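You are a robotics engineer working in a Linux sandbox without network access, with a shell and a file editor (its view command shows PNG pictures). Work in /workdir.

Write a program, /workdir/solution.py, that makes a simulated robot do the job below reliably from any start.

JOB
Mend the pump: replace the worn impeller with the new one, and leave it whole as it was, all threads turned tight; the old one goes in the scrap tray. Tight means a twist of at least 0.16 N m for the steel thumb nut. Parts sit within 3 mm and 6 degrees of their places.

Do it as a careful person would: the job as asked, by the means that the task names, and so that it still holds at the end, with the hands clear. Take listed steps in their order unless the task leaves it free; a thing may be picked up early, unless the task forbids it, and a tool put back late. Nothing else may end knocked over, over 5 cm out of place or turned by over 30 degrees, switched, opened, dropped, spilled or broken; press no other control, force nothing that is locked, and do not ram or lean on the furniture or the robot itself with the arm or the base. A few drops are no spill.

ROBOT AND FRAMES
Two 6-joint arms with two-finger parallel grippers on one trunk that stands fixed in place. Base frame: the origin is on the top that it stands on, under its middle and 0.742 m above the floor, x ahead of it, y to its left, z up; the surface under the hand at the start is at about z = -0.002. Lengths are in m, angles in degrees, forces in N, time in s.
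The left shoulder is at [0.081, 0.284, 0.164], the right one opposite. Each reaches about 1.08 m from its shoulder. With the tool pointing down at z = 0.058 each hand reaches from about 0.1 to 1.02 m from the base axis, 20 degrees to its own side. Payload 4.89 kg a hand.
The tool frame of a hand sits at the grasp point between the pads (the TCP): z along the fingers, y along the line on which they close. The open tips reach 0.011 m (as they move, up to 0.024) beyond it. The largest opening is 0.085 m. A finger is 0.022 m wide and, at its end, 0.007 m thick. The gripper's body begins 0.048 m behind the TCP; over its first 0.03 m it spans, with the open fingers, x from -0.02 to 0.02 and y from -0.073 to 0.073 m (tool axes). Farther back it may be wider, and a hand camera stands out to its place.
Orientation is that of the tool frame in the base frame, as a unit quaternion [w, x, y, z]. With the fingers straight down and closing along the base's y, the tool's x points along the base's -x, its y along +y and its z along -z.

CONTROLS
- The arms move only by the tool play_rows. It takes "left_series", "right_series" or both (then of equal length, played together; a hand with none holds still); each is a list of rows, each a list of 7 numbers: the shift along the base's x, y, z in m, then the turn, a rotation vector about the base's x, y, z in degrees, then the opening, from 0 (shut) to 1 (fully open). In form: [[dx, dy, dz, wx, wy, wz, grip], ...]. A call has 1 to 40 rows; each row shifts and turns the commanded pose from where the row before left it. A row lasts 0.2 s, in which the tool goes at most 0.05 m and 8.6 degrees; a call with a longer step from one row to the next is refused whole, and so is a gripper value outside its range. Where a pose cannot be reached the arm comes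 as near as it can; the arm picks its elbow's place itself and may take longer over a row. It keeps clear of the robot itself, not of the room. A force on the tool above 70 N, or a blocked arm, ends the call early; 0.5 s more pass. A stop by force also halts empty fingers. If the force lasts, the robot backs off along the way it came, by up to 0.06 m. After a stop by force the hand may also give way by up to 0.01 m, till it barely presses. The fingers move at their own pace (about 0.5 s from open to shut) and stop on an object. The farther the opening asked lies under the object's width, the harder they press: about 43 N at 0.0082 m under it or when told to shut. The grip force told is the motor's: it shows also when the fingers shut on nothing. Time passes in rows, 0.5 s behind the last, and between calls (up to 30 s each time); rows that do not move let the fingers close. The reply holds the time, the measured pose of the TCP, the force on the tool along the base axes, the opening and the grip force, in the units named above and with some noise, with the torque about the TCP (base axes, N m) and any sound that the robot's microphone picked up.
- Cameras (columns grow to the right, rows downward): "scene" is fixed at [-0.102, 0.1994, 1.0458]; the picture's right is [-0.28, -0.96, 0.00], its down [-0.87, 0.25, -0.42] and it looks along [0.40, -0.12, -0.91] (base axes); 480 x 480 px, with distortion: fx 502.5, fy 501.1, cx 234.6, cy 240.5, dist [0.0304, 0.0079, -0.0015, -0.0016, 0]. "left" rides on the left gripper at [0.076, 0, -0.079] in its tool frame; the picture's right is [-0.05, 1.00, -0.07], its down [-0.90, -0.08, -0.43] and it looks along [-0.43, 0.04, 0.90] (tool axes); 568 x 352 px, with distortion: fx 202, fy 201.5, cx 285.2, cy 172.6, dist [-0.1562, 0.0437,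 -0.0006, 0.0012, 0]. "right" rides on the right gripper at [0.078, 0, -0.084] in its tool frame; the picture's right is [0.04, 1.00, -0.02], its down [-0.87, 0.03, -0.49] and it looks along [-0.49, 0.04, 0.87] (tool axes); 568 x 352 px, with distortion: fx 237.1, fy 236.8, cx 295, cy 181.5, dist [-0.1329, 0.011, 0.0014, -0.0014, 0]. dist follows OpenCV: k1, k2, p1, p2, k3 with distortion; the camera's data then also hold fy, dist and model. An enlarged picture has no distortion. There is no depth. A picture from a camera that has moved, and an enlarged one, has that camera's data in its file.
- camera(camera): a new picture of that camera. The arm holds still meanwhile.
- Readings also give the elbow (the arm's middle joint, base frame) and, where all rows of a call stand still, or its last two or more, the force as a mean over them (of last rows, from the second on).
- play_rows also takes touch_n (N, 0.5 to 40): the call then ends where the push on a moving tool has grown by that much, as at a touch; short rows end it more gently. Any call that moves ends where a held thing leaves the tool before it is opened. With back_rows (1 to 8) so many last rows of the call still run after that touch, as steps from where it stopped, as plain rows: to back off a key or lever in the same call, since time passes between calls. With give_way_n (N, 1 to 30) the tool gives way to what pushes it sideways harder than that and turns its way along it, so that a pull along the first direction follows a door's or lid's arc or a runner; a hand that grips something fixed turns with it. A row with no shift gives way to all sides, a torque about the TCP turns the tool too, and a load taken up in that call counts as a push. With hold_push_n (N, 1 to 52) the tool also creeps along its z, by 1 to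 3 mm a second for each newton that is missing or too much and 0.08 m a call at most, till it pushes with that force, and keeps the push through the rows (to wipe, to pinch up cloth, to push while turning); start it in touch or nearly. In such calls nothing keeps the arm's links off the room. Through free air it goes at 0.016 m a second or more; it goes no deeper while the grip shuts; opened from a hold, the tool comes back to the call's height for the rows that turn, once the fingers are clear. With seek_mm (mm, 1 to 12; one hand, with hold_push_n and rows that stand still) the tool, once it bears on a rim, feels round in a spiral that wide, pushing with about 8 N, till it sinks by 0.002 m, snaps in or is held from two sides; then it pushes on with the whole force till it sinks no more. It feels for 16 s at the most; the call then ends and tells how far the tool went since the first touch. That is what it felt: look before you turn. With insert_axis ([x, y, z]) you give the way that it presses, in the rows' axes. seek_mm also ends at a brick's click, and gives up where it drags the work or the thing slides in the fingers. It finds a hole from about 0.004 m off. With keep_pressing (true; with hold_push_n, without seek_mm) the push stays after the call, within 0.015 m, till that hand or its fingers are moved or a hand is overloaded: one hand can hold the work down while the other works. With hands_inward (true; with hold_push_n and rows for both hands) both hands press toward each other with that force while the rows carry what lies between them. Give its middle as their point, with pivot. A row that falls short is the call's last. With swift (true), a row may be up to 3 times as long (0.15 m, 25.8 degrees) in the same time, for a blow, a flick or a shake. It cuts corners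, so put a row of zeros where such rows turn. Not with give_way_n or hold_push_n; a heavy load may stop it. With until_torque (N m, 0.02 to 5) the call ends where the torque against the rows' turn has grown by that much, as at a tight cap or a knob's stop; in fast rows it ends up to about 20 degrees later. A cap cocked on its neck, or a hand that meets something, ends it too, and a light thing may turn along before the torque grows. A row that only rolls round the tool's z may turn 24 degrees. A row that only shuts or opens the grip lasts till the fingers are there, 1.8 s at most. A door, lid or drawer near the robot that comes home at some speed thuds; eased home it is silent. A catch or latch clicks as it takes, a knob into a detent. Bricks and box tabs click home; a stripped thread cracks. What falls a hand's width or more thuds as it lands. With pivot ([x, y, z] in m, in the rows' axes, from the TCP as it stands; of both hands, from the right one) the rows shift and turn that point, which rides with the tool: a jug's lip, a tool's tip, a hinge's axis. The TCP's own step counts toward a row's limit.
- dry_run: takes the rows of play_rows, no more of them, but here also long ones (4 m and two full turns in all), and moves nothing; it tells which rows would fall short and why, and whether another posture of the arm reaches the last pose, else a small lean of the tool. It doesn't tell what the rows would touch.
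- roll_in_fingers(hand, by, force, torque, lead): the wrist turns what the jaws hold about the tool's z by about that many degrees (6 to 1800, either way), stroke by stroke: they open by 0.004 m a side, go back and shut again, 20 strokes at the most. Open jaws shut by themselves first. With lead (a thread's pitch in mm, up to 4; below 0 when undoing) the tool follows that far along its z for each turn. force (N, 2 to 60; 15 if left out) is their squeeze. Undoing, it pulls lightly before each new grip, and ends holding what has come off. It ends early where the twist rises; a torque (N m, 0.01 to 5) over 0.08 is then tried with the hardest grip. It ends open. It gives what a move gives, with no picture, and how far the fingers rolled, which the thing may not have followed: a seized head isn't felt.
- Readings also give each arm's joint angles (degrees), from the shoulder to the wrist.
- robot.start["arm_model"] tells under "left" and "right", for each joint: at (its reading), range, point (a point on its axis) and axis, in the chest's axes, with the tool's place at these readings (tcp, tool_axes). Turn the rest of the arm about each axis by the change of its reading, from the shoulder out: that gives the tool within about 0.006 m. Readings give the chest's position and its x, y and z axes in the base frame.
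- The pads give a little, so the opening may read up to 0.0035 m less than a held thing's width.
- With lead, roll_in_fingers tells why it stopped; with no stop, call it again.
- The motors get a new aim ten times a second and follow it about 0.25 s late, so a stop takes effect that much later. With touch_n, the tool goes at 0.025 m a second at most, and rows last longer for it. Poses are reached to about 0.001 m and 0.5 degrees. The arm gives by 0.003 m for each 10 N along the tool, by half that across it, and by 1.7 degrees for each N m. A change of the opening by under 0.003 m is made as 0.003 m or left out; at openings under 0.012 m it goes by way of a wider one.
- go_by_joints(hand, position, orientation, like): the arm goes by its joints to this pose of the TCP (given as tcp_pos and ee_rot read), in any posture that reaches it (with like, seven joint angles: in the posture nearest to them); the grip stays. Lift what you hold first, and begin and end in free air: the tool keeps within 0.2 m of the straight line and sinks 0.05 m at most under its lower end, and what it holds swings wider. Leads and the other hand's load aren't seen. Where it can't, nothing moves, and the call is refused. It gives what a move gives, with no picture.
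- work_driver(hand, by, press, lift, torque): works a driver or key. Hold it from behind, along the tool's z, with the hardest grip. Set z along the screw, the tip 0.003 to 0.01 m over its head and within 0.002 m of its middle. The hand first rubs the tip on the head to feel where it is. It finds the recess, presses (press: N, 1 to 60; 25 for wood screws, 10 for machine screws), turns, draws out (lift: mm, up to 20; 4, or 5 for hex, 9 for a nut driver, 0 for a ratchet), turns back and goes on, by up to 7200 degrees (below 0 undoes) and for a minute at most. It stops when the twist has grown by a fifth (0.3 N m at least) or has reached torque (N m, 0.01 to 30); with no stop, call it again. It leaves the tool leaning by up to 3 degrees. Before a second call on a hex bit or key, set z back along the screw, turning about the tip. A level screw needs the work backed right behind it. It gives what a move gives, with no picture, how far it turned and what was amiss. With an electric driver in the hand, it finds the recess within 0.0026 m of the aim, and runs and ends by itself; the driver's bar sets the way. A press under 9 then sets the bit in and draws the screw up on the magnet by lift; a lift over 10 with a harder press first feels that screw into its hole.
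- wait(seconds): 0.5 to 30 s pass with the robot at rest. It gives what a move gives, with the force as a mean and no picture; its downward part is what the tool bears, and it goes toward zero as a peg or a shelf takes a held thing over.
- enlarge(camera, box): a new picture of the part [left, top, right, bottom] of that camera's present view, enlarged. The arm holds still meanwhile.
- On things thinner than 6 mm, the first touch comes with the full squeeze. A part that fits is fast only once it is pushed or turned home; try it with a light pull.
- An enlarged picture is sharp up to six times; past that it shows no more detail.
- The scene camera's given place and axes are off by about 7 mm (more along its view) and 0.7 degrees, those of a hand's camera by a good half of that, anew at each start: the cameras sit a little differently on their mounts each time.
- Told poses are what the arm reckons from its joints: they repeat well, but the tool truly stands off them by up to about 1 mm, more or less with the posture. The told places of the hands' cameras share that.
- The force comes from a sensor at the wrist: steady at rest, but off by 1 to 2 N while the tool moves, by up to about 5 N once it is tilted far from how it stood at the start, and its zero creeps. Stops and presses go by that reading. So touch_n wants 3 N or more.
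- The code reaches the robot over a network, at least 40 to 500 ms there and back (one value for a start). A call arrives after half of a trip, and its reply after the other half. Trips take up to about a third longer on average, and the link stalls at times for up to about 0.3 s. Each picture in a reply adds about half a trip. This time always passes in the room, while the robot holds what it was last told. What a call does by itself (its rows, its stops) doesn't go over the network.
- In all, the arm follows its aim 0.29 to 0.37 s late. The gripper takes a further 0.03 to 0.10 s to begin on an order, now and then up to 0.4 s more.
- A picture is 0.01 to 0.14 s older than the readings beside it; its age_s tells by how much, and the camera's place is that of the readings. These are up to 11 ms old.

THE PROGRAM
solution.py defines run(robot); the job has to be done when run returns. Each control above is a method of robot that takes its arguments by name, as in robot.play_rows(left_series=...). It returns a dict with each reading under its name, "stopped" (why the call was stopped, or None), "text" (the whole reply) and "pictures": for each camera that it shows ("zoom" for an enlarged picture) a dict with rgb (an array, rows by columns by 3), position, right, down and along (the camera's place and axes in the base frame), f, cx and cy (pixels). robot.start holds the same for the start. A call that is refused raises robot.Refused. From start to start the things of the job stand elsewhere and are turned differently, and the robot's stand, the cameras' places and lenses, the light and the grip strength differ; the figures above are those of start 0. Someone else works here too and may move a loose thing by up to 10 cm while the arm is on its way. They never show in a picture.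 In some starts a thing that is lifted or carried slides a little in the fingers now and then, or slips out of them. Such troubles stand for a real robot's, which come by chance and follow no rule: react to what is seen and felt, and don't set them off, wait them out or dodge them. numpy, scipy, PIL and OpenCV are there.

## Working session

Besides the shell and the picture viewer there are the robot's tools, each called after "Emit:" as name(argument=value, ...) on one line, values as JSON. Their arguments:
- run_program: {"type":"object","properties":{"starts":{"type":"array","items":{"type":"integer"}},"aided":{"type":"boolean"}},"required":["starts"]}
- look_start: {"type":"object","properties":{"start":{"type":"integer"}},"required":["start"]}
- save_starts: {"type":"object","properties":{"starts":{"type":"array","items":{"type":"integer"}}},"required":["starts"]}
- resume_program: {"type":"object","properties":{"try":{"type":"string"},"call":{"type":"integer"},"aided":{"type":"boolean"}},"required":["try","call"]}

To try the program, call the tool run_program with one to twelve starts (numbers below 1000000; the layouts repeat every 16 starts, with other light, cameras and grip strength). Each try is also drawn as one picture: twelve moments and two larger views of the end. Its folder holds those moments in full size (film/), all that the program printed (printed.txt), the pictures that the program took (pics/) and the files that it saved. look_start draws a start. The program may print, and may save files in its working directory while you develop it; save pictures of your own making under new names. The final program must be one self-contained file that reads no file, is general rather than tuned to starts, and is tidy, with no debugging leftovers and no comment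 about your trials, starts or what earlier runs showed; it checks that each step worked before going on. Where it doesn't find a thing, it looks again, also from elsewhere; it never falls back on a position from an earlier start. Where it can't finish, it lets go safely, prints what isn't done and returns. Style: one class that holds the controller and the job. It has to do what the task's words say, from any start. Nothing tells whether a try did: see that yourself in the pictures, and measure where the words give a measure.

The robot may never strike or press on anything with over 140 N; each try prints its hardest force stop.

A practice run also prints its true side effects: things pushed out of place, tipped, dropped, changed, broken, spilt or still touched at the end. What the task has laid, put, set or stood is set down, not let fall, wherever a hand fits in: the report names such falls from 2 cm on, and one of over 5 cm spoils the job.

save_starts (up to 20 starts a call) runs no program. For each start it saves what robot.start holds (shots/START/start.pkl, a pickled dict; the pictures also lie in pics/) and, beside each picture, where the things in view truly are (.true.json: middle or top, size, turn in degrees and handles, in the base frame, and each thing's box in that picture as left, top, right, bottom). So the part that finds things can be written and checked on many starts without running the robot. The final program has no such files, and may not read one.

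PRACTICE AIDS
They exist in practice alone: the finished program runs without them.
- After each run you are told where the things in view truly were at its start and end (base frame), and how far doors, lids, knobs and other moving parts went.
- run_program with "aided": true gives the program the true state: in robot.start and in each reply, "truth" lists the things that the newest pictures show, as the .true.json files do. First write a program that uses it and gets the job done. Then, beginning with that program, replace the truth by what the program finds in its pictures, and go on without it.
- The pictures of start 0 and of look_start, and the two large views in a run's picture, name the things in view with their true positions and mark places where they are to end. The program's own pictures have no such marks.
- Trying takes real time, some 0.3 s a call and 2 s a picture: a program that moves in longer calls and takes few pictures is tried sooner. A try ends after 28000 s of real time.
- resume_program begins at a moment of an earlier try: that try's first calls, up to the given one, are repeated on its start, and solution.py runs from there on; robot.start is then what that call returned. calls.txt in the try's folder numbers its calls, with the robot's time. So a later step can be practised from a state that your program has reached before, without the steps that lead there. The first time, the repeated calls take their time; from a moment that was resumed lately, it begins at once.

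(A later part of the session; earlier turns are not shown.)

```bash
cd /workdir && grep -h -B1 "seek_mm" runs/017_start{4,0,1,11}/log.txt | sed -e 's/   */ /g' -e 's/the [a-z]* tool went since the first touch//' | cut -c1-330; grep -h "touch_n': 4" runs/017_start3/log.txt | cut -c1-200;  grep -h ELBOW runs/017*/log.txt | sed 's/np.float64//g' | cut -c1-90; sed -n '/> pull_off <worn/,/< pull_off/p' runs/017_start4/log.txt | cut -c1-160
```

```text
 270 733.6 . play 40 {'touch_n': 5} [ 0.1728 -0.0796 0.1188 236.0506] F [-0.7, -0.9, 1.7] Tz 0.01 o 0.0447 g 41.9 ['stopped in row 9: touch']
 271 739.3 . play 10 {'hold_push_n': 22, 'seek_mm': 3} [ 0.1739 -0.0797 0.1178 236.2056] F [-0.4, -0.7, 2.0] Tz 0.02 o 0.0447 g 42.6 [': [0.0009, -0.0001, -0.0011]', 'stopped in row 10: it sank and bears again, or is held from two sides']
--
 304 789.2 . play 40 {'touch_n': 5} [ 0.1733 -0.0791 0.1191 235.9495] F [-0.3, -0.5, 2.0] Tz 0.0 o 0.0447 g 42.4 ['stopped in row 10: touch']
 305 795.8 . play 10 {'hold_push_n': 22, 'seek_mm': 3} [ 0.1724 -0.0797 0.1167 236.3067] F [0.2, 0.5, -0.9] Tz 0.02 o 0.0447 g 42.5 [': [-0.0008, -0.0007, -0.002]', 'stopped in row 10: it sank and bears again, or is held from two sides']
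--
 347 854.0 . play 40 {'touch_n': 5} [ 0.173 -0.0798 0.1191 236.617 ] F [0.3, -0.7, 1.2] Tz 0.0 o 0.0447 g 42.6 ['stopped in row 10: touch']
 348 861.5 . play 10 {'hold_push_n': 22, 'seek_mm': 3} [ 0.1722 -0.08 0.1175 236.617 ] F [-0.2, 0.1, 1.6] Tz 0.0 o 0.0447 g 42.7 [': [-0.0009, -0.0003, -0.0012]', 'stopped in row 10: it sank and bears again, or is held from two sides']
--
 390 918.8 . play 40 {'touch_n': 5} [ 0.1718 -0.0788 0.1193 235.9495] F [-0.4, -1.1, 1.6] Tz -0.02 o 0.046 g 42.4 ['stopped in row 7: touch']
 391 926.0 . play 10 {'hold_push_n': 22, 'seek_mm': 3} [ 0.1731 -0.0784 0.1166 236.3608] F [-0.6, -0.1, 1.4] Tz -0.01 o 0.046 g 42.5 [': [0.0011, 0.0002, -0.0026]', 'stopped in row 10: it sank and bears again, or is held from two sides']
--
 422 973.2 . play 40 {'touch_n': 5} [ 0.173 -0.0792 0.1177 235.9495] F [-0.7, -0.2, 2.0] Tz 0.01 o 0.046 g 42.6 ['stopped in row 10: touch']
 423 979.4 . play 10 {'hold_push_n': 22, 'seek_mm': 3} [ 0.1732 -0.0782 0.1171 236.0506] F [-0.6, -1.0, 2.3] Tz 0.0 o 0.046 g 42.2 [': [0.0002, 0.0006, -0.0005]', 'stopped in row 10: it sank and bears again, or is held from two sides']
--
 256 723.0 . play 40 {'touch_n': 5} [ 0.187 0.0552 0.1149 237.4861] F [0.0, 1.1, 0.5] Tz 0.01 o 0.0423 g 42.8 ['stopped in row 10: touch']
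 257 733.7 . play 10 {'hold_push_n': 22, 'seek_mm': 3} [ 0.1874 0.0553 0.0929 237.2301] F [-0.5, 1.6, 0.1] Tz 0.02 o 0.0423 g 42.8 [': [0.0002, 0.0004, -0.0219]', 'stopped in row 10: it sank and bears again, or is held from two sides']
--
 305 806.8 . play 20 {'touch_n': 5} [ 0.1863 0.0557 0.1172 237.4861] F [-0.1, 0.4, 1.0] Tz 0.01 o 0.0148 g 42.6 ['stopped in row 10: touch']
 306 809.7 . play 10 {'hold_push_n': 12, 'seek_mm': 3} [ 0.1868 0.0556 0.1103 236.974 ] F [-0.1, 0.4, 1.7] Tz 0.03 o 0.0148 g 42.3 [': [0.0005, -0.0004, -0.0068]', 'stopped in row 10: it sank and bears again, or is held from two sides']
--
 314 797.8 . play 40 {'touch_n': 5} [ 0.1881 0.1362 0.1165 116.815 ] F [0.5, -1.0, -0.7] Tz 0.01 o 0.0429 g 32.2 ['stopped in row 10: touch']
 315 807.4 . play 10 {'hold_push_n': 22, 'seek_mm': 3} [ 0.1874 0.136 0.0935 116.9127] F [1.3, -0.1, 0.3] Tz 0.03 o 0.0429 g 32.6 [': [-0.0006, 0.0001, -0.0224]', 'stopped in row 10: it sank and bears again, or is held from two sides']
--
 265 757.5 . play 40 {'touch_n': 5} [ 0.166 0.0291 0.1213 245.1883] F [0.8, 0.6, 0.5] Tz -0.02 o 0.0436 g 38.7 ['stopped in row 12: touch']
 266 762.9 . play 10 {'hold_push_n': 22, 'seek_mm': 3} [ 0.1658 0.0291 0.0979 244.6788] F [0.7, 1.4, 1.2] Tz -0.01 o 0.0436 g 38.5 [': [-0.0001, -0.0001, -0.0227]', 'stopped in row 10: it sank and bears again, or is held from two sides']
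--
 304 826.8 . play 21 {'touch_n': 5} [ 0.1661 0.0295 0.1169 244.5819] F [0.4, -0.4, 0.7] Tz -0.01 o 0.0156 g 38.8 ['stopped in row 9: touch']
 305 832.5 . play 10 {'hold_push_n': 12, 'seek_mm': 3} [ 0.1655 0.0284 0.1105 244.5819] F [1.1, 0.9, 1.0] Tz 0.0 o 0.0156 g 38.8 [': [-0.0004, -0.0008, 0.0002]', 'stopped in row 10: it sank and bears again, or is held from two sides']
 126  303.0       . play 21 {'touch_n': 4} [  0.3031   0.0882   0.0171 330.0929] F [-0.1, 0.4, 1.3] Tz 0.01 o 0.0232 g 41.5 ['stopped in row 19: touch']
 147  487.2       . play 20 {'touch_n': 4} [ 0.3027  0.2125  0.0173 30.0178] F [0.0, 1.3, 1.2] Tz -0.01 o 0.0232 g 41.5 ['stopped in row 17: touch']
 170  682.3       . play 20 {'touch_n': 4} [  0.2684   0.2692   0.0177 179.8854] F [-0.4, 0.6, 0.6] Tz -0.01 o 0.0228 g 42.1 
 227  680.7      ELBOW [0.002, -0.482, 0.5801] [-0.0132 -0.0286 -0.007 ] {'left': (0.65700
 228  683.1      ELBOW [0.037, -0.438, 0.588] [-0.0178 -0.034  -0.0042] {'left': (0.657000
 229  686.7      ELBOW [0.0521, -0.419, 0.5891] [-0.02   -0.0365 -0.0025] {'left': (0.6570
 230  688.1      ELBOW [0.0511, -0.42, 0.589] [-0.0191 -0.0356 -0.0024] {'left': (0.657000
 231  689.5      ELBOW [0.0178, -0.4621, 0.585] [-0.0154 -0.0309 -0.0063] {'left': (0.6570
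 238  720.1    ELBOW [-0.0429, -0.5949, 0.537] [0.0207 0.0208 0.0144] {'left': (0.65700000
 239  722.5    ELBOW [-0.038, -0.5861, 0.5429] [0.0225 0.0242 0.0145] {'left': (0.65700000
 240  724.0    ELBOW [-0.038, -0.5861, 0.5429] [0.0226 0.0244 0.0146] {'left': (0.65700000
 233  686.3    ELBOW [-0.0129, -0.5939, 0.5451] [0.0142 0.0174 0.0097] {'left': (0.5720392
 234  688.4    ELBOW [-0.0022, -0.5639, 0.559] [0.0182 0.026  0.0109] {'left': (0.57203920
 235  691.6    ELBOW [0.0039, -0.5479, 0.565] [0.0188 0.0283 0.0105] {'left': (0.572039209
 236  693.0    ELBOW [0.0039, -0.5479, 0.565] [0.0189 0.0283 0.0105] {'left': (0.572039209
 237  694.3    ELBOW [-0.0099, -0.586, 0.5489] [0.0154 0.0198 0.0104] {'left': (0.57203920
 208  663.9   > pull_off <worn impeller pump [ 0.173  -0.0793  0.087 ] y-3.8>
 210  669.4      . play 12  [  0.1725  -0.0793   0.1186 236.0506] F [-0.3, -1.5, 0.9] Tz 0.01 o 0.0555 g 0.1 
 211  671.3      . play 6 {'touch_n': 5} [  0.1725  -0.0792   0.0956 236.2056] F [-0.6, -0.8, 1.3] Tz 0.0 o 0.0555 g 0.1 
 212  672.2      . play 1  [  0.1729  -0.079    0.0946 236.2056] F [-0.2, -1.0, 1.3] Tz 0.01 o 0.0555 g 0.0 
 213  673.5      . play 3  [  0.1728  -0.0791   0.0946 236.2056] F [-0.3, -1.0, 0.9] Tz 0.02 o 0.0555 g 0.1 
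 214  675.4      . play 2  [  0.1729  -0.0796   0.0956 236.2056] F [-1.1, -1.3, 4.5] Tz -0.01 o 0.0447 g 42.7 
 215  675.4      TRUE pump housing (0.27, 0.165, 0.033) -90.0 0 rel [ 97.1 244.6 -62.6]
 215  675.4      TRUE worn impeller (0.173, -0.08, 0.08) -94.0 0 rel [  0.1  -0.4 -15.6]
 215  675.4    < find_face <face s0.40 f0.55 z1.0503 [ 0.173  -0.0793  0.087 ]>
 215  675.4    < find_vanes (0.4504, 23.0000)
 216  680.5      . play 21  [  0.1732  -0.0794   0.1345 236.2056] F [-0.8, 0.0, 0.2] Tz 0.0 o 0.0447 g 42.0 
 216  680.5   < pull_off  <worn impeller hand [ 0.173  -0.0793  0.087 ] y-3.8>
```

```bash
cd /workdir; wc my/sol.py; sed -n 1,420p my/sol.py
```

```text
 1247  6701 59727 my/sol.py
"""Mends the drain pump: strips it, swaps the impeller and builds it up again.

A pose is [x, y, z, yaw, lean x, lean y]: the TCP in m, the bearing of the tool's x axis (the
camera's side) and a level rotation vector that leans the tool out of the vertical, in degrees.
The sizes of the pump's parts are nominal, and are scaled by the measured circle of its studs.
"""
from functools import lru_cache
from itertools import islice
from types import SimpleNamespace

import cv2
import numpy as np
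from scipy import ndimage, optimize
from scipy.spatial.transform import Rotation

UP = np.array([0.0, 0.0, 1.0])
SIDE = {"left": 1, "right": -1}
OTHER = {"left": "right", "right": "left"}
WIDEST = 0.085
FINGER_GAP = 0.005
ELBOW_OVERHANG = 0.08

STUD_CIRCLE = 0.055
STUD_TOP = 0.1275
SHAFT_TOP = 0.099
EAR_DEPTH = 0.0298
EAR_THICKNESS = 0.005
EAR_HOLE = [(0.0033, 0, 0)]
VANE_DEPTH = 0.002
THREAD_PITCH_MM = 0.8
THREAD_LENGTH = 0.0043
TIGHT_NM = 0.24
TRAY_HALF = np.array([0.065, 0.055])
TRAY_RIM = 0.03
TRAY_FLOOR = 0.004

# radius and height: outline; width: where it is gripped; depth: of the fingertips under its top;
# seat: its top over the bench when fitted; flats: angle between two ways to grip it;
# rings: edges of its top face as (radius, side on which the face ends, number of knurls).
SHAPES = {
    "nut": dict(radius=0.012, height=0.0138, width=0.0228, depth=0.0113, seat=0.1275, flats=20,
                rings=[(0.00405, -1, 0), (0.011, 1, 18)]),
    "housing": dict(radius=0.068, height=0.074, width=0.0306, depth=0.024, seat=0.1435, flats=120,
                    rings=[(0.012, 0, 0)]),
    "cap": dict(radius=0.008, height=0.0138, width=0.0155, depth=0.012, seat=0.1045, flats=30,
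                rings=[(0.0077, 1, 0)]),
    "impeller": dict(radius=0.0225, height=0.016, width=0.0442, depth=0.0138, seat=0.0905, flats=60,
                     rings=[(0.0033, 0, 0), (0.00675, 0, 0)]),
}

CELL = 0.003
CELLS = np.stack(np.meshgrid(np.arange(-0.15, 0.7, CELL), np.arange(-0.66, 0.66, CELL), indexing="ij"), -1)

# Where the camera stands and what it looks at in a survey; y counts toward the hand's own side.
SURVEY = [((0.34, 0.33), (0.30, 0.48)), ((0.30, 0.27), (0.22, 0.25)), ((0.17, 0.17), (0.20, 0.15)),
          ((0.32, 0.10), (0.25, 0.02)), ((0.17, 0.00), (0.20, -0.08)), ((0.32, -0.05), (0.25, -0.16)),
          ((0.20, -0.07), (0.22, -0.32)), ((0.30, -0.12), (0.30, -0.46))]


# ---------------------------------------------------------------- geometry

def bearing(angle):
    """Level unit vectors at the given angles."""
    angle = np.radians(angle)
    return np.stack([np.cos(angle), np.sin(angle), 0 * angle], -1)


def angle_of(vector):
    return np.degrees(np.arctan2(vector[1], vector[0]))


def wrap(angle, period=360):
    return (angle + period / 2) % period - period / 2


def apart(a, b):
    """Level distance between points."""
    return np.linalg.norm(np.asarray(a)[..., :2] - np.asarray(b)[..., :2], axis=-1)


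def pose_at(point, yaw, nod=0.0):
    """A pose whose fingers swing toward the camera's side by nod."""
    return np.array([*point, yaw, *(nod * bearing(yaw - 90)[:2])], float)


def shifted(pose, shift):
    return pose + np.r_[shift, 0, 0, 0]


def at_height(place, z):
    return np.r_[place[:2], z, place[3:]]


def axes_of(pose):
    upright = np.column_stack([bearing(pose[3]), bearing(pose[3] - 90), -UP])
    return Rotation.from_rotvec([pose[4], pose[5], 0], degrees=True).as_matrix() @ upright


def tip_reach(opening):
    """How far the fingertips stand beyond the TCP."""
    return np.sqrt(0.057 ** 2 - (opening / 2 - 0.0062) ** 2) - 0.033


def elbow_of(pose, base, side):
    """Roughly where the elbow is when the tool of the arm that stands at base has a pose."""
    upper_arm, forearm = 0.425, 0.392
    wrist = pose[:3] - 0.242 * axes_of(pose)[:, 2] - at_height(base, 0.164)
    level = np.sqrt(max(wrist[:2] @ wrist[:2] - 0.133 ** 2, 1e-6))
    pan = angle_of(wrist) + side * angle_of([level, 0.133])
    span = np.hypot(level - 0.1, wrist[2])
    bend = np.arccos(np.clip((upper_arm ** 2 + span ** 2 - forearm ** 2) / (2 * upper_arm * span), -1, 1))
    lift = np.arctan2(wrist[2], level - 0.1) + bend
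    return at_height(base, 0.164) + upper_arm * (np.cos(lift) * bearing(pan) + np.sin(lift) * UP)


@lru_cache(maxsize=None)
def hand_points(opening):
    """Points on the underside of the gripper and its camera, in the tool's frame."""
    inner = opening / 2
    # x from, x to, |y| from, |y| to, distance back from the fingertips
    slabs = [(-0.011, 0.011, inner, inner + 0.008, 0.0), (-0.011, 0.011, inner, inner + 0.014, 0.018),
             (-0.014, 0.014, inner, inner + 0.034, 0.036), (-0.02, 0.02, 0, inner + 0.04, 0.045),
             (-0.02, 0.02, 0, 0.073, 0.068), (-0.033, 0.033, 0, 0.04, 0.088),
             (-0.052, 0.056, 0, 0.04, 0.108), (0.056, 0.108, 0, 0.024, 0.088)]
    return np.array([(x, side * y, tip_reach(opening) - back)
                     for x0, x1, y0, y1, back in slabs for side in (-1, 1)
                     for x in np.linspace(x0, x1, 2 + int((x1 - x0) / 0.01))
                     for y in np.linspace(y0, y1, 2 + int((y1 - y0) / 0.01))])


def cells_at(z):
    return np.dstack([CELLS, np.full(CELLS.shape[:2], z)])


def read_map(chart, points):
    index = np.round((np.asarray(points)[..., :2] - CELLS[0, 0]) / CELL).astype(int)
    index = np.clip(index, 0, np.array(chart.shape) - 1)
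    return chart[index[..., 0], index[..., 1]]


def disc(radius):
    return cv2.getStructuringElement(cv2.MORPH_ELLIPSE, (2 * int(round(radius)) + 1,) * 2)


def outside_tray(points, centre, yaw):
    """How far points lie outside the tray's outline; below zero inside it."""
    offset = np.asarray(points)[..., :2] - centre[:2]
    return (np.abs(offset @ bearing(np.array([yaw, yaw + 90]))[:, :2].T) - TRAY_HALF).max(-1)


def meeting_point(rays):
    """The point nearest to rays given as (eye, point on the ray)."""
    left, right = np.zeros((3, 3)), np.zeros(3)
    for eye, point in rays:
        way = point - eye
        across = (np.eye(3) - np.outer(way, way) / (way @ way)) / (way @ way)
        left, right = left + across, right + across @ eye
    return np.linalg.solve(left, right)


# ---------------------------------------------------------------- pictures

def camera_axes(picture):
    return np.column_stack([picture["right"], picture["down"], picture["along"]])


def seen_from(picture, position, axes):
    return dict(picture, position=position, right=axes[:, 0], down=axes[:, 1], along=axes[:, 2])


def in_frame(picture, origin, axes):
    """The picture with its camera's place given in another frame."""
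    return seen_from(picture, axes.T @ (picture["position"] - origin), axes.T @ camera_axes(picture))


def remounted(picture, error):
    """The picture with its camera shifted and turned, in its own axes, by a mounting error."""
    axes = camera_axes(picture)
    return seen_from(picture, picture["position"] + axes @ error[:3],
                     axes @ Rotation.from_rotvec(error[3:]).as_matrix())


def project(picture, points):
    """Pixels of points; those that the lens cannot show land far outside the picture."""
    local = (np.asarray(points, float) - picture["position"]) @ camera_axes(picture)
    depth = np.maximum(local[..., 2], 1e-6)
    x, y = local[..., 0] / depth, local[..., 1] / depth
    k1, k2, p1, p2, k3 = picture.get("dist", np.zeros(5))
    r2 = np.minimum(x * x + y * y, 1.7)
    gain = 1 + r2 * (k1 + r2 * (k2 + r2 * k3))
    x, y = np.clip(x, -9, 9), np.clip(y, -9, 9)
    u = x * gain + 2 * p1 * x * y + p2 * (r2 + 2 * x * x)
    v = y * gain + 2 * p2 * x * y + p1 * (r2 + 2 * y * y)
    return np.stack([picture["cx"] + picture["f"] * u, picture["cy"] + picture.get("fy", picture["f"]) * v], -1)


def sample(image, picture, points, border=cv2.BORDER_CONSTANT):
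    pixels = project(picture, points).astype(np.float32)
    return cv2.remap(np.float32(image), pixels[..., 0], pixels[..., 1], cv2.INTER_LINEAR, borderMode=border)


def in_view(picture, points, margin=0):
    pixels = project(picture, points)
    return ((pixels >= margin) & (pixels <= np.array(picture["rgb"].shape[1::-1]) - 1 - margin)).all(-1)


def pixel_size(picture, point):
    return float((point - picture["position"]) @ picture["along"] / picture["f"])


def level_grid(centre, half, step):
    ticks = np.arange(-np.ceil(half / step), np.ceil(half / step) + 1) * step
    x, y = np.meshgrid(ticks, ticks, indexing="ij")
    return np.dstack([x, y, 0 * x]) + centre


def correlate(image, kernel):
    return cv2.filter2D(np.float32(image), -1, np.float32(kernel), borderType=cv2.BORDER_CONSTANT)


def log_colours(picture):
    return np.log(cv2.GaussianBlur(np.float32(picture["rgb"]), (0, 0), 1.2) + 6)


def tones(picture, blur):
    return cv2.GaussianBlur(np.sqrt(np.float32(picture["rgb"]) + 8), (0, 0), blur)


def redness(picture):
    colours = log_colours(picture)
    return np.clip(1.5 * (colours[..., 0] - colours[..., 1] - 0.3), 0, 1)


def bench_masks(pictures):
    """For each picture, the pixels that show the bare green bench."""
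    green = np.float32([-0.7, 1, -0.3])
    middle = level_grid([0.24, 0, 0], 0.45, 0.008)[40:-40]
    tints = []
    for picture in pictures:
        colours = log_colours(picture)
        probes = sample(colours, picture, middle)[in_view(picture, middle)]
        order = np.argsort(probes @ green)
        tints.append(colours - np.median(probes[order[int(0.6 * len(order)):]], 0))
    greys = np.concatenate([tint[tint[..., 1] > -0.3] @ green for tint in tints])
    grey = np.median(np.append(greys[(greys < -0.11) & (greys > -0.4)], -0.2))
    masks = []
    for tint in tints:
        paleness = tint @ green / grey
        possible = (tint[..., 1] > -1.3) & (tint[..., 1] - tint[..., 2] > -0.25)
        smooth = ndimage.gaussian_gradient_magnitude(tint[..., 1], 1) < 0.025
        sure = ndimage.binary_opening(possible & (paleness < 0.45), iterations=2)
        likely = ndimage.binary_opening(possible & smooth & (paleness < 0.7), iterations=2)
        masks.append(ndimage.binary_propagation(sure, mask=sure | likely))
    return masks


def find_tray(pictures, z):
    """Score, middle and yaw of the red tray whose rim is at height z."""
    cells = cells_at(z)
    count = sum(in_view(picture, cells) for picture in pictures)
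    red = sum(sample(redness(picture), picture, cells) for picture in pictures) / np.maximum(count, 1)
    patch = level_grid(np.zeros(3), 0.11, CELL)
    best = (-1.0, None, 0)
    for yaw in range(0, 180, 5):
        outside = outside_tray(patch, np.zeros(2), yaw)
        inner, outer = (outside < 0) & (outside > -0.025), (outside > 0) & (outside < 0.015)
        score = correlate(red, inner / inner.sum() - outer / outer.sum())
        at = np.unravel_index(score.argmax(), score.shape)
        if score[at] > best[0]:
            best = (score[at], cells[at], yaw)
    return best


def edge_field(picture, centre, half, step):
    """Edges on a level patch, as complex numbers of at most unit size at twice the gradient's angle."""
    grid = level_grid(centre, half, step)
    image = tones(picture, max(0.7, 0.6 * step / pixel_size(picture, centre)))
    patch = sample(image, picture, grid, cv2.BORDER_REPLICATE)
    doubled = (((cv2.Scharr(patch, -1, 0, 1) + 1j * cv2.Scharr(patch, -1, 1, 0)) / 32) ** 2).mean(2)
    return grid, doubled / (np.abs(doubled) + 0.15 ** 2)


def ring_score(field, radius):
    """For each place of an edge field, how much of a circle is seen around it."""
    ticks = np.arange(-int(radius + 4), int(radius + 4) + 1.0)
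    offset = ticks[:, None] + 1j * ticks
    weight = np.exp(-0.5 * ((np.abs(offset) - radius) / 0.8) ** 2)
    kernel = weight / weight.sum() * np.exp(2j * np.angle(offset))
    return correlate(field.real, kernel.real) + correlate(field.imag, kernel.imag)


def rings_score(field, radii):
    scores = [ring_score(field, radius) for radius in radii]
    return (np.mean(scores, 0) + np.min(scores, 0)) / 2


def find_face(picture, guess, rings, scale, reach, spread=0.04):
    """Finds a level face with the given rings within reach of a guess, at the height of the guess."""
    radii = scale * np.array([ring[0] for ring in rings])
    step = max(min(radii.min() / 14, 0.0003), 0.8 * pixel_size(picture, guess))
    grid, field = edge_field(picture, guess, reach + 1.3 * radii.max(), step)
    best = (-1.0, guess, 1.0)
    for size in 1 + np.linspace(-spread, spread, 1 + 2 * int(np.ceil(spread * radii.max() / step))):
        score = np.where(apart(grid, guess) <= reach, rings_score(field, radii * size / step), -1)
        at = np.unravel_index(score.argmax(), score.shape)
        if score[at] > best[0]:
            best = (score[at], grid[at], size)
    centre, fitted, fit = fit_face(picture, best[1], rings, radii * best[2])
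    return SimpleNamespace(score=best[0], fit=fit, centre=centre, size=fitted.sum() / radii.sum(),
                           ray=(picture["position"], centre))


def fit_face(picture, centre, rings, radii):
    """Fits rings to the edges near them; gives their middle, their radii and the share that fits."""
    pixel = pixel_size(picture, centre)
    image = tones(picture, 0.7)
    angles = np.arange(0.0, 360.0, 2.0)
    outward = bearing(angles)
    for band in (0.0006 + 1.5 * pixel, 0.0004 + pixel):
        terms, offsets = [], []
        for k, (_, side, knurls) in enumerate(rings):
            along = (side or 1) * np.arange(-band - pixel, band + pixel, pixel / 4)
            points = centre + outward[:, None] * (radii[k] + along)[:, None]
            profile = sample(image, picture, points, cv2.BORDER_REPLICATE)
            slope = ndimage.gaussian_filter1d(profile, 2, axis=1, order=1, mode="nearest")
            slope = 4 * np.sqrt((slope ** 2).mean(2))
            floor = np.maximum(0.1, (0.2 if side else 0.95) * slope[:, 1:-1].max(1, keepdims=True))
            peak = (slope[:, 1:-1] >= slope[:, :-2]) & (slope[:, 1:-1] > slope[:, 2:]) & (slope[:, 1:-1] > floor)
            term = np.zeros((len(angles), 2 + 3 * len(rings)))
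            term[:, :2], term[:, 2 + 3 * k] = outward[:, :2], 1
            if knurls:
                term[:, 3 + 3 * k:5 + 3 * k] = bearing(knurls * angles)[:, :2]
            terms.append(term[peak.any(1)])
            offsets.append(along[1:-1][peak.argmax(1)][peak.any(1)])
        terms, offsets = np.vstack(terms), np.concatenate(offsets)
        weight = np.ones(len(offsets))
        for width in (band, band / 2, 1.5 * pixel, pixel, pixel):
            weighted = terms.T * weight ** 2
            change = np.linalg.solve(weighted @ terms + 0.5 * np.eye(len(weighted)), weighted @ offsets)
            weight = np.clip(1 - ((offsets - terms @ change) / max(width, 0.0002)) ** 2, 0, 1)
        centre, radii = centre + np.r_[change[:2], 0], radii + change[2::3]
    return centre, radii, weight.sum() / len(angles) / len(rings)


def read_field(field, offsets):
    """Values of a square patch at offsets from its middle, in cells."""
    index = np.moveaxis(offsets[..., :2], -1, 0) + (len(field) - 1) / 2
    return ndimage.map_coordinates(field, index, order=1)


def find_vanes(picture, top, scale):
    """Score and bearing of the six vanes of an impeller."""
    step = max(0.0002, 0.8 * pixel_size(picture, top))
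    _, field = edge_field(picture, top - UP * VANE_DEPTH * scale, 0.025 * scale, step)
    angles = np.arange(0.0, 360.0, 0.5)
    spokes = bearing(angles) * np.linspace(0.009, 0.021, 25)[:, None, None]
    flanks = [read_field(field, (spokes + side * 0.001 * bearing(angles + 90)) * scale / step) for side in (-1, 1)]
    score = -(np.mean(flanks, (0, 1)) * np.exp(-2j * np.radians(angles))).real.reshape(6, -1).mean(0)
    return score.max(), angles[score.argmax()]


def find_ears(picture, top, scale):
    """Score of the three holes of a loose housing, and the bearing of the one opposite its outlet."""
    step = max(0.0003, 0.8 * pixel_size(picture, top))
    _, field = edge_field(picture, top - UP * EAR_DEPTH * scale, 0.063 * scale, step)
    holes = ndimage.maximum_filter(ring_score(field, EAR_HOLE[0][0] * scale / step), int(0.003 / step) | 1)
    angles = np.arange(0.0, 360.0, 0.25)
    score = read_field(holes, bearing(angles) * STUD_CIRCLE * scale / step).reshape(3, -1).mean(0)
    score = ndimage.gaussian_filter1d(score, 4, mode="wrap")
    return score.max(), ear_opposite_outlet(picture, top, scale, angles[score.argmax()])


def ear_opposite_outlet(picture, top, scale, ear):
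    colours = log_colours(picture)
    deck = top + scale * (0.025 * bearing(np.arange(0, 360, 10.0)) - UP * EAR_DEPTH)
    plastic = np.median(sample(colours, picture, deck[None])[0], 0)
    ears = ear + np.array([0, 120, 240])
    pipes = top - scale * (bearing(ears)[:, None] * np.linspace(0.046, 0.058, 12)[:, None] + UP * 0.043)
    unlike = np.median(sample(colours, picture, pipes), 1) - plastic
    return wrap(ears[(np.abs(unlike[:, 1]) + 4 * np.abs(unlike[:, 0] - unlike[:, 1])).argmin()])


def find_nuts(picture, guess):
    """Score and rough places of three nuts that stand evenly round a middle near the guess."""
    step = max(0.0005, 0.8 * pixel_size(picture, guess))
    grid, field = edge_field(picture, guess, 0.1, step)
    middles = level_grid(np.zeros(3), 0.021, 0.0015).reshape(-1, 1, 1, 3)
    spokes = STUD_CIRCLE * bearing(np.arange(0, 360, 1.5).reshape(3, -1))
    best = (-1.0, None)
    for size in np.arange(0.82, 1.25, 0.025):
        nuts = rings_score(field, [ring[0] * size / step for ring in SHAPES["nut"]["rings"]])
        places = middles + spokes * size
        score = read_field(ndimage.maximum_filter(nuts, 3), places / step).mean(1)
        middle, turn = np.unravel_index(score.argmax(), score.shape)
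        if score.max() > best[0]:
            best = (score.max(), guess + places[middle, :, turn])
    return best


def fit_mount(sightings, places):
    """The camera's mounting error and the places that best explain (index, picture, point) sightings."""
    index = np.array([sighting[0] for sighting in sightings])
    eyes = np.array([picture["position"] for _, picture, _ in sightings])
    axes = np.array([camera_axes(picture) for _, picture, _ in sightings])
    local = np.array([sighting[2] for sighting in sightings])

    def misfit(x):
        ways = np.einsum("nij,nj->ni", axes, Rotation.from_rotvec(x[3:6]).apply(local))
        offsets = x[6:].reshape(-1, 3)[index] - eyes - axes @ x[:3]
        misses = (ways * offsets[:, 2:] / ways[:, 2:] - offsets)[:, :2]
        return np.r_[misses.ravel() / 1e-4, x[:3] / 0.005, x[3:6] / 0.01, (x[6:] - places.ravel()) / 0.03]

    result = optimize.least_squares(misfit, np.r_[np.zeros(6), places.ravel()], loss="soft_l1", x_scale=1e-3)
    return result.x[:6], result.x[6:].reshape(-1, 3), np.median(np.abs(result.fun[:2 * len(index)])) * 1e-4


class PumpRepair:
    """The controller and the job.

    A LookupError means that a thing is not where it was thought to be, so that the step can be
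```

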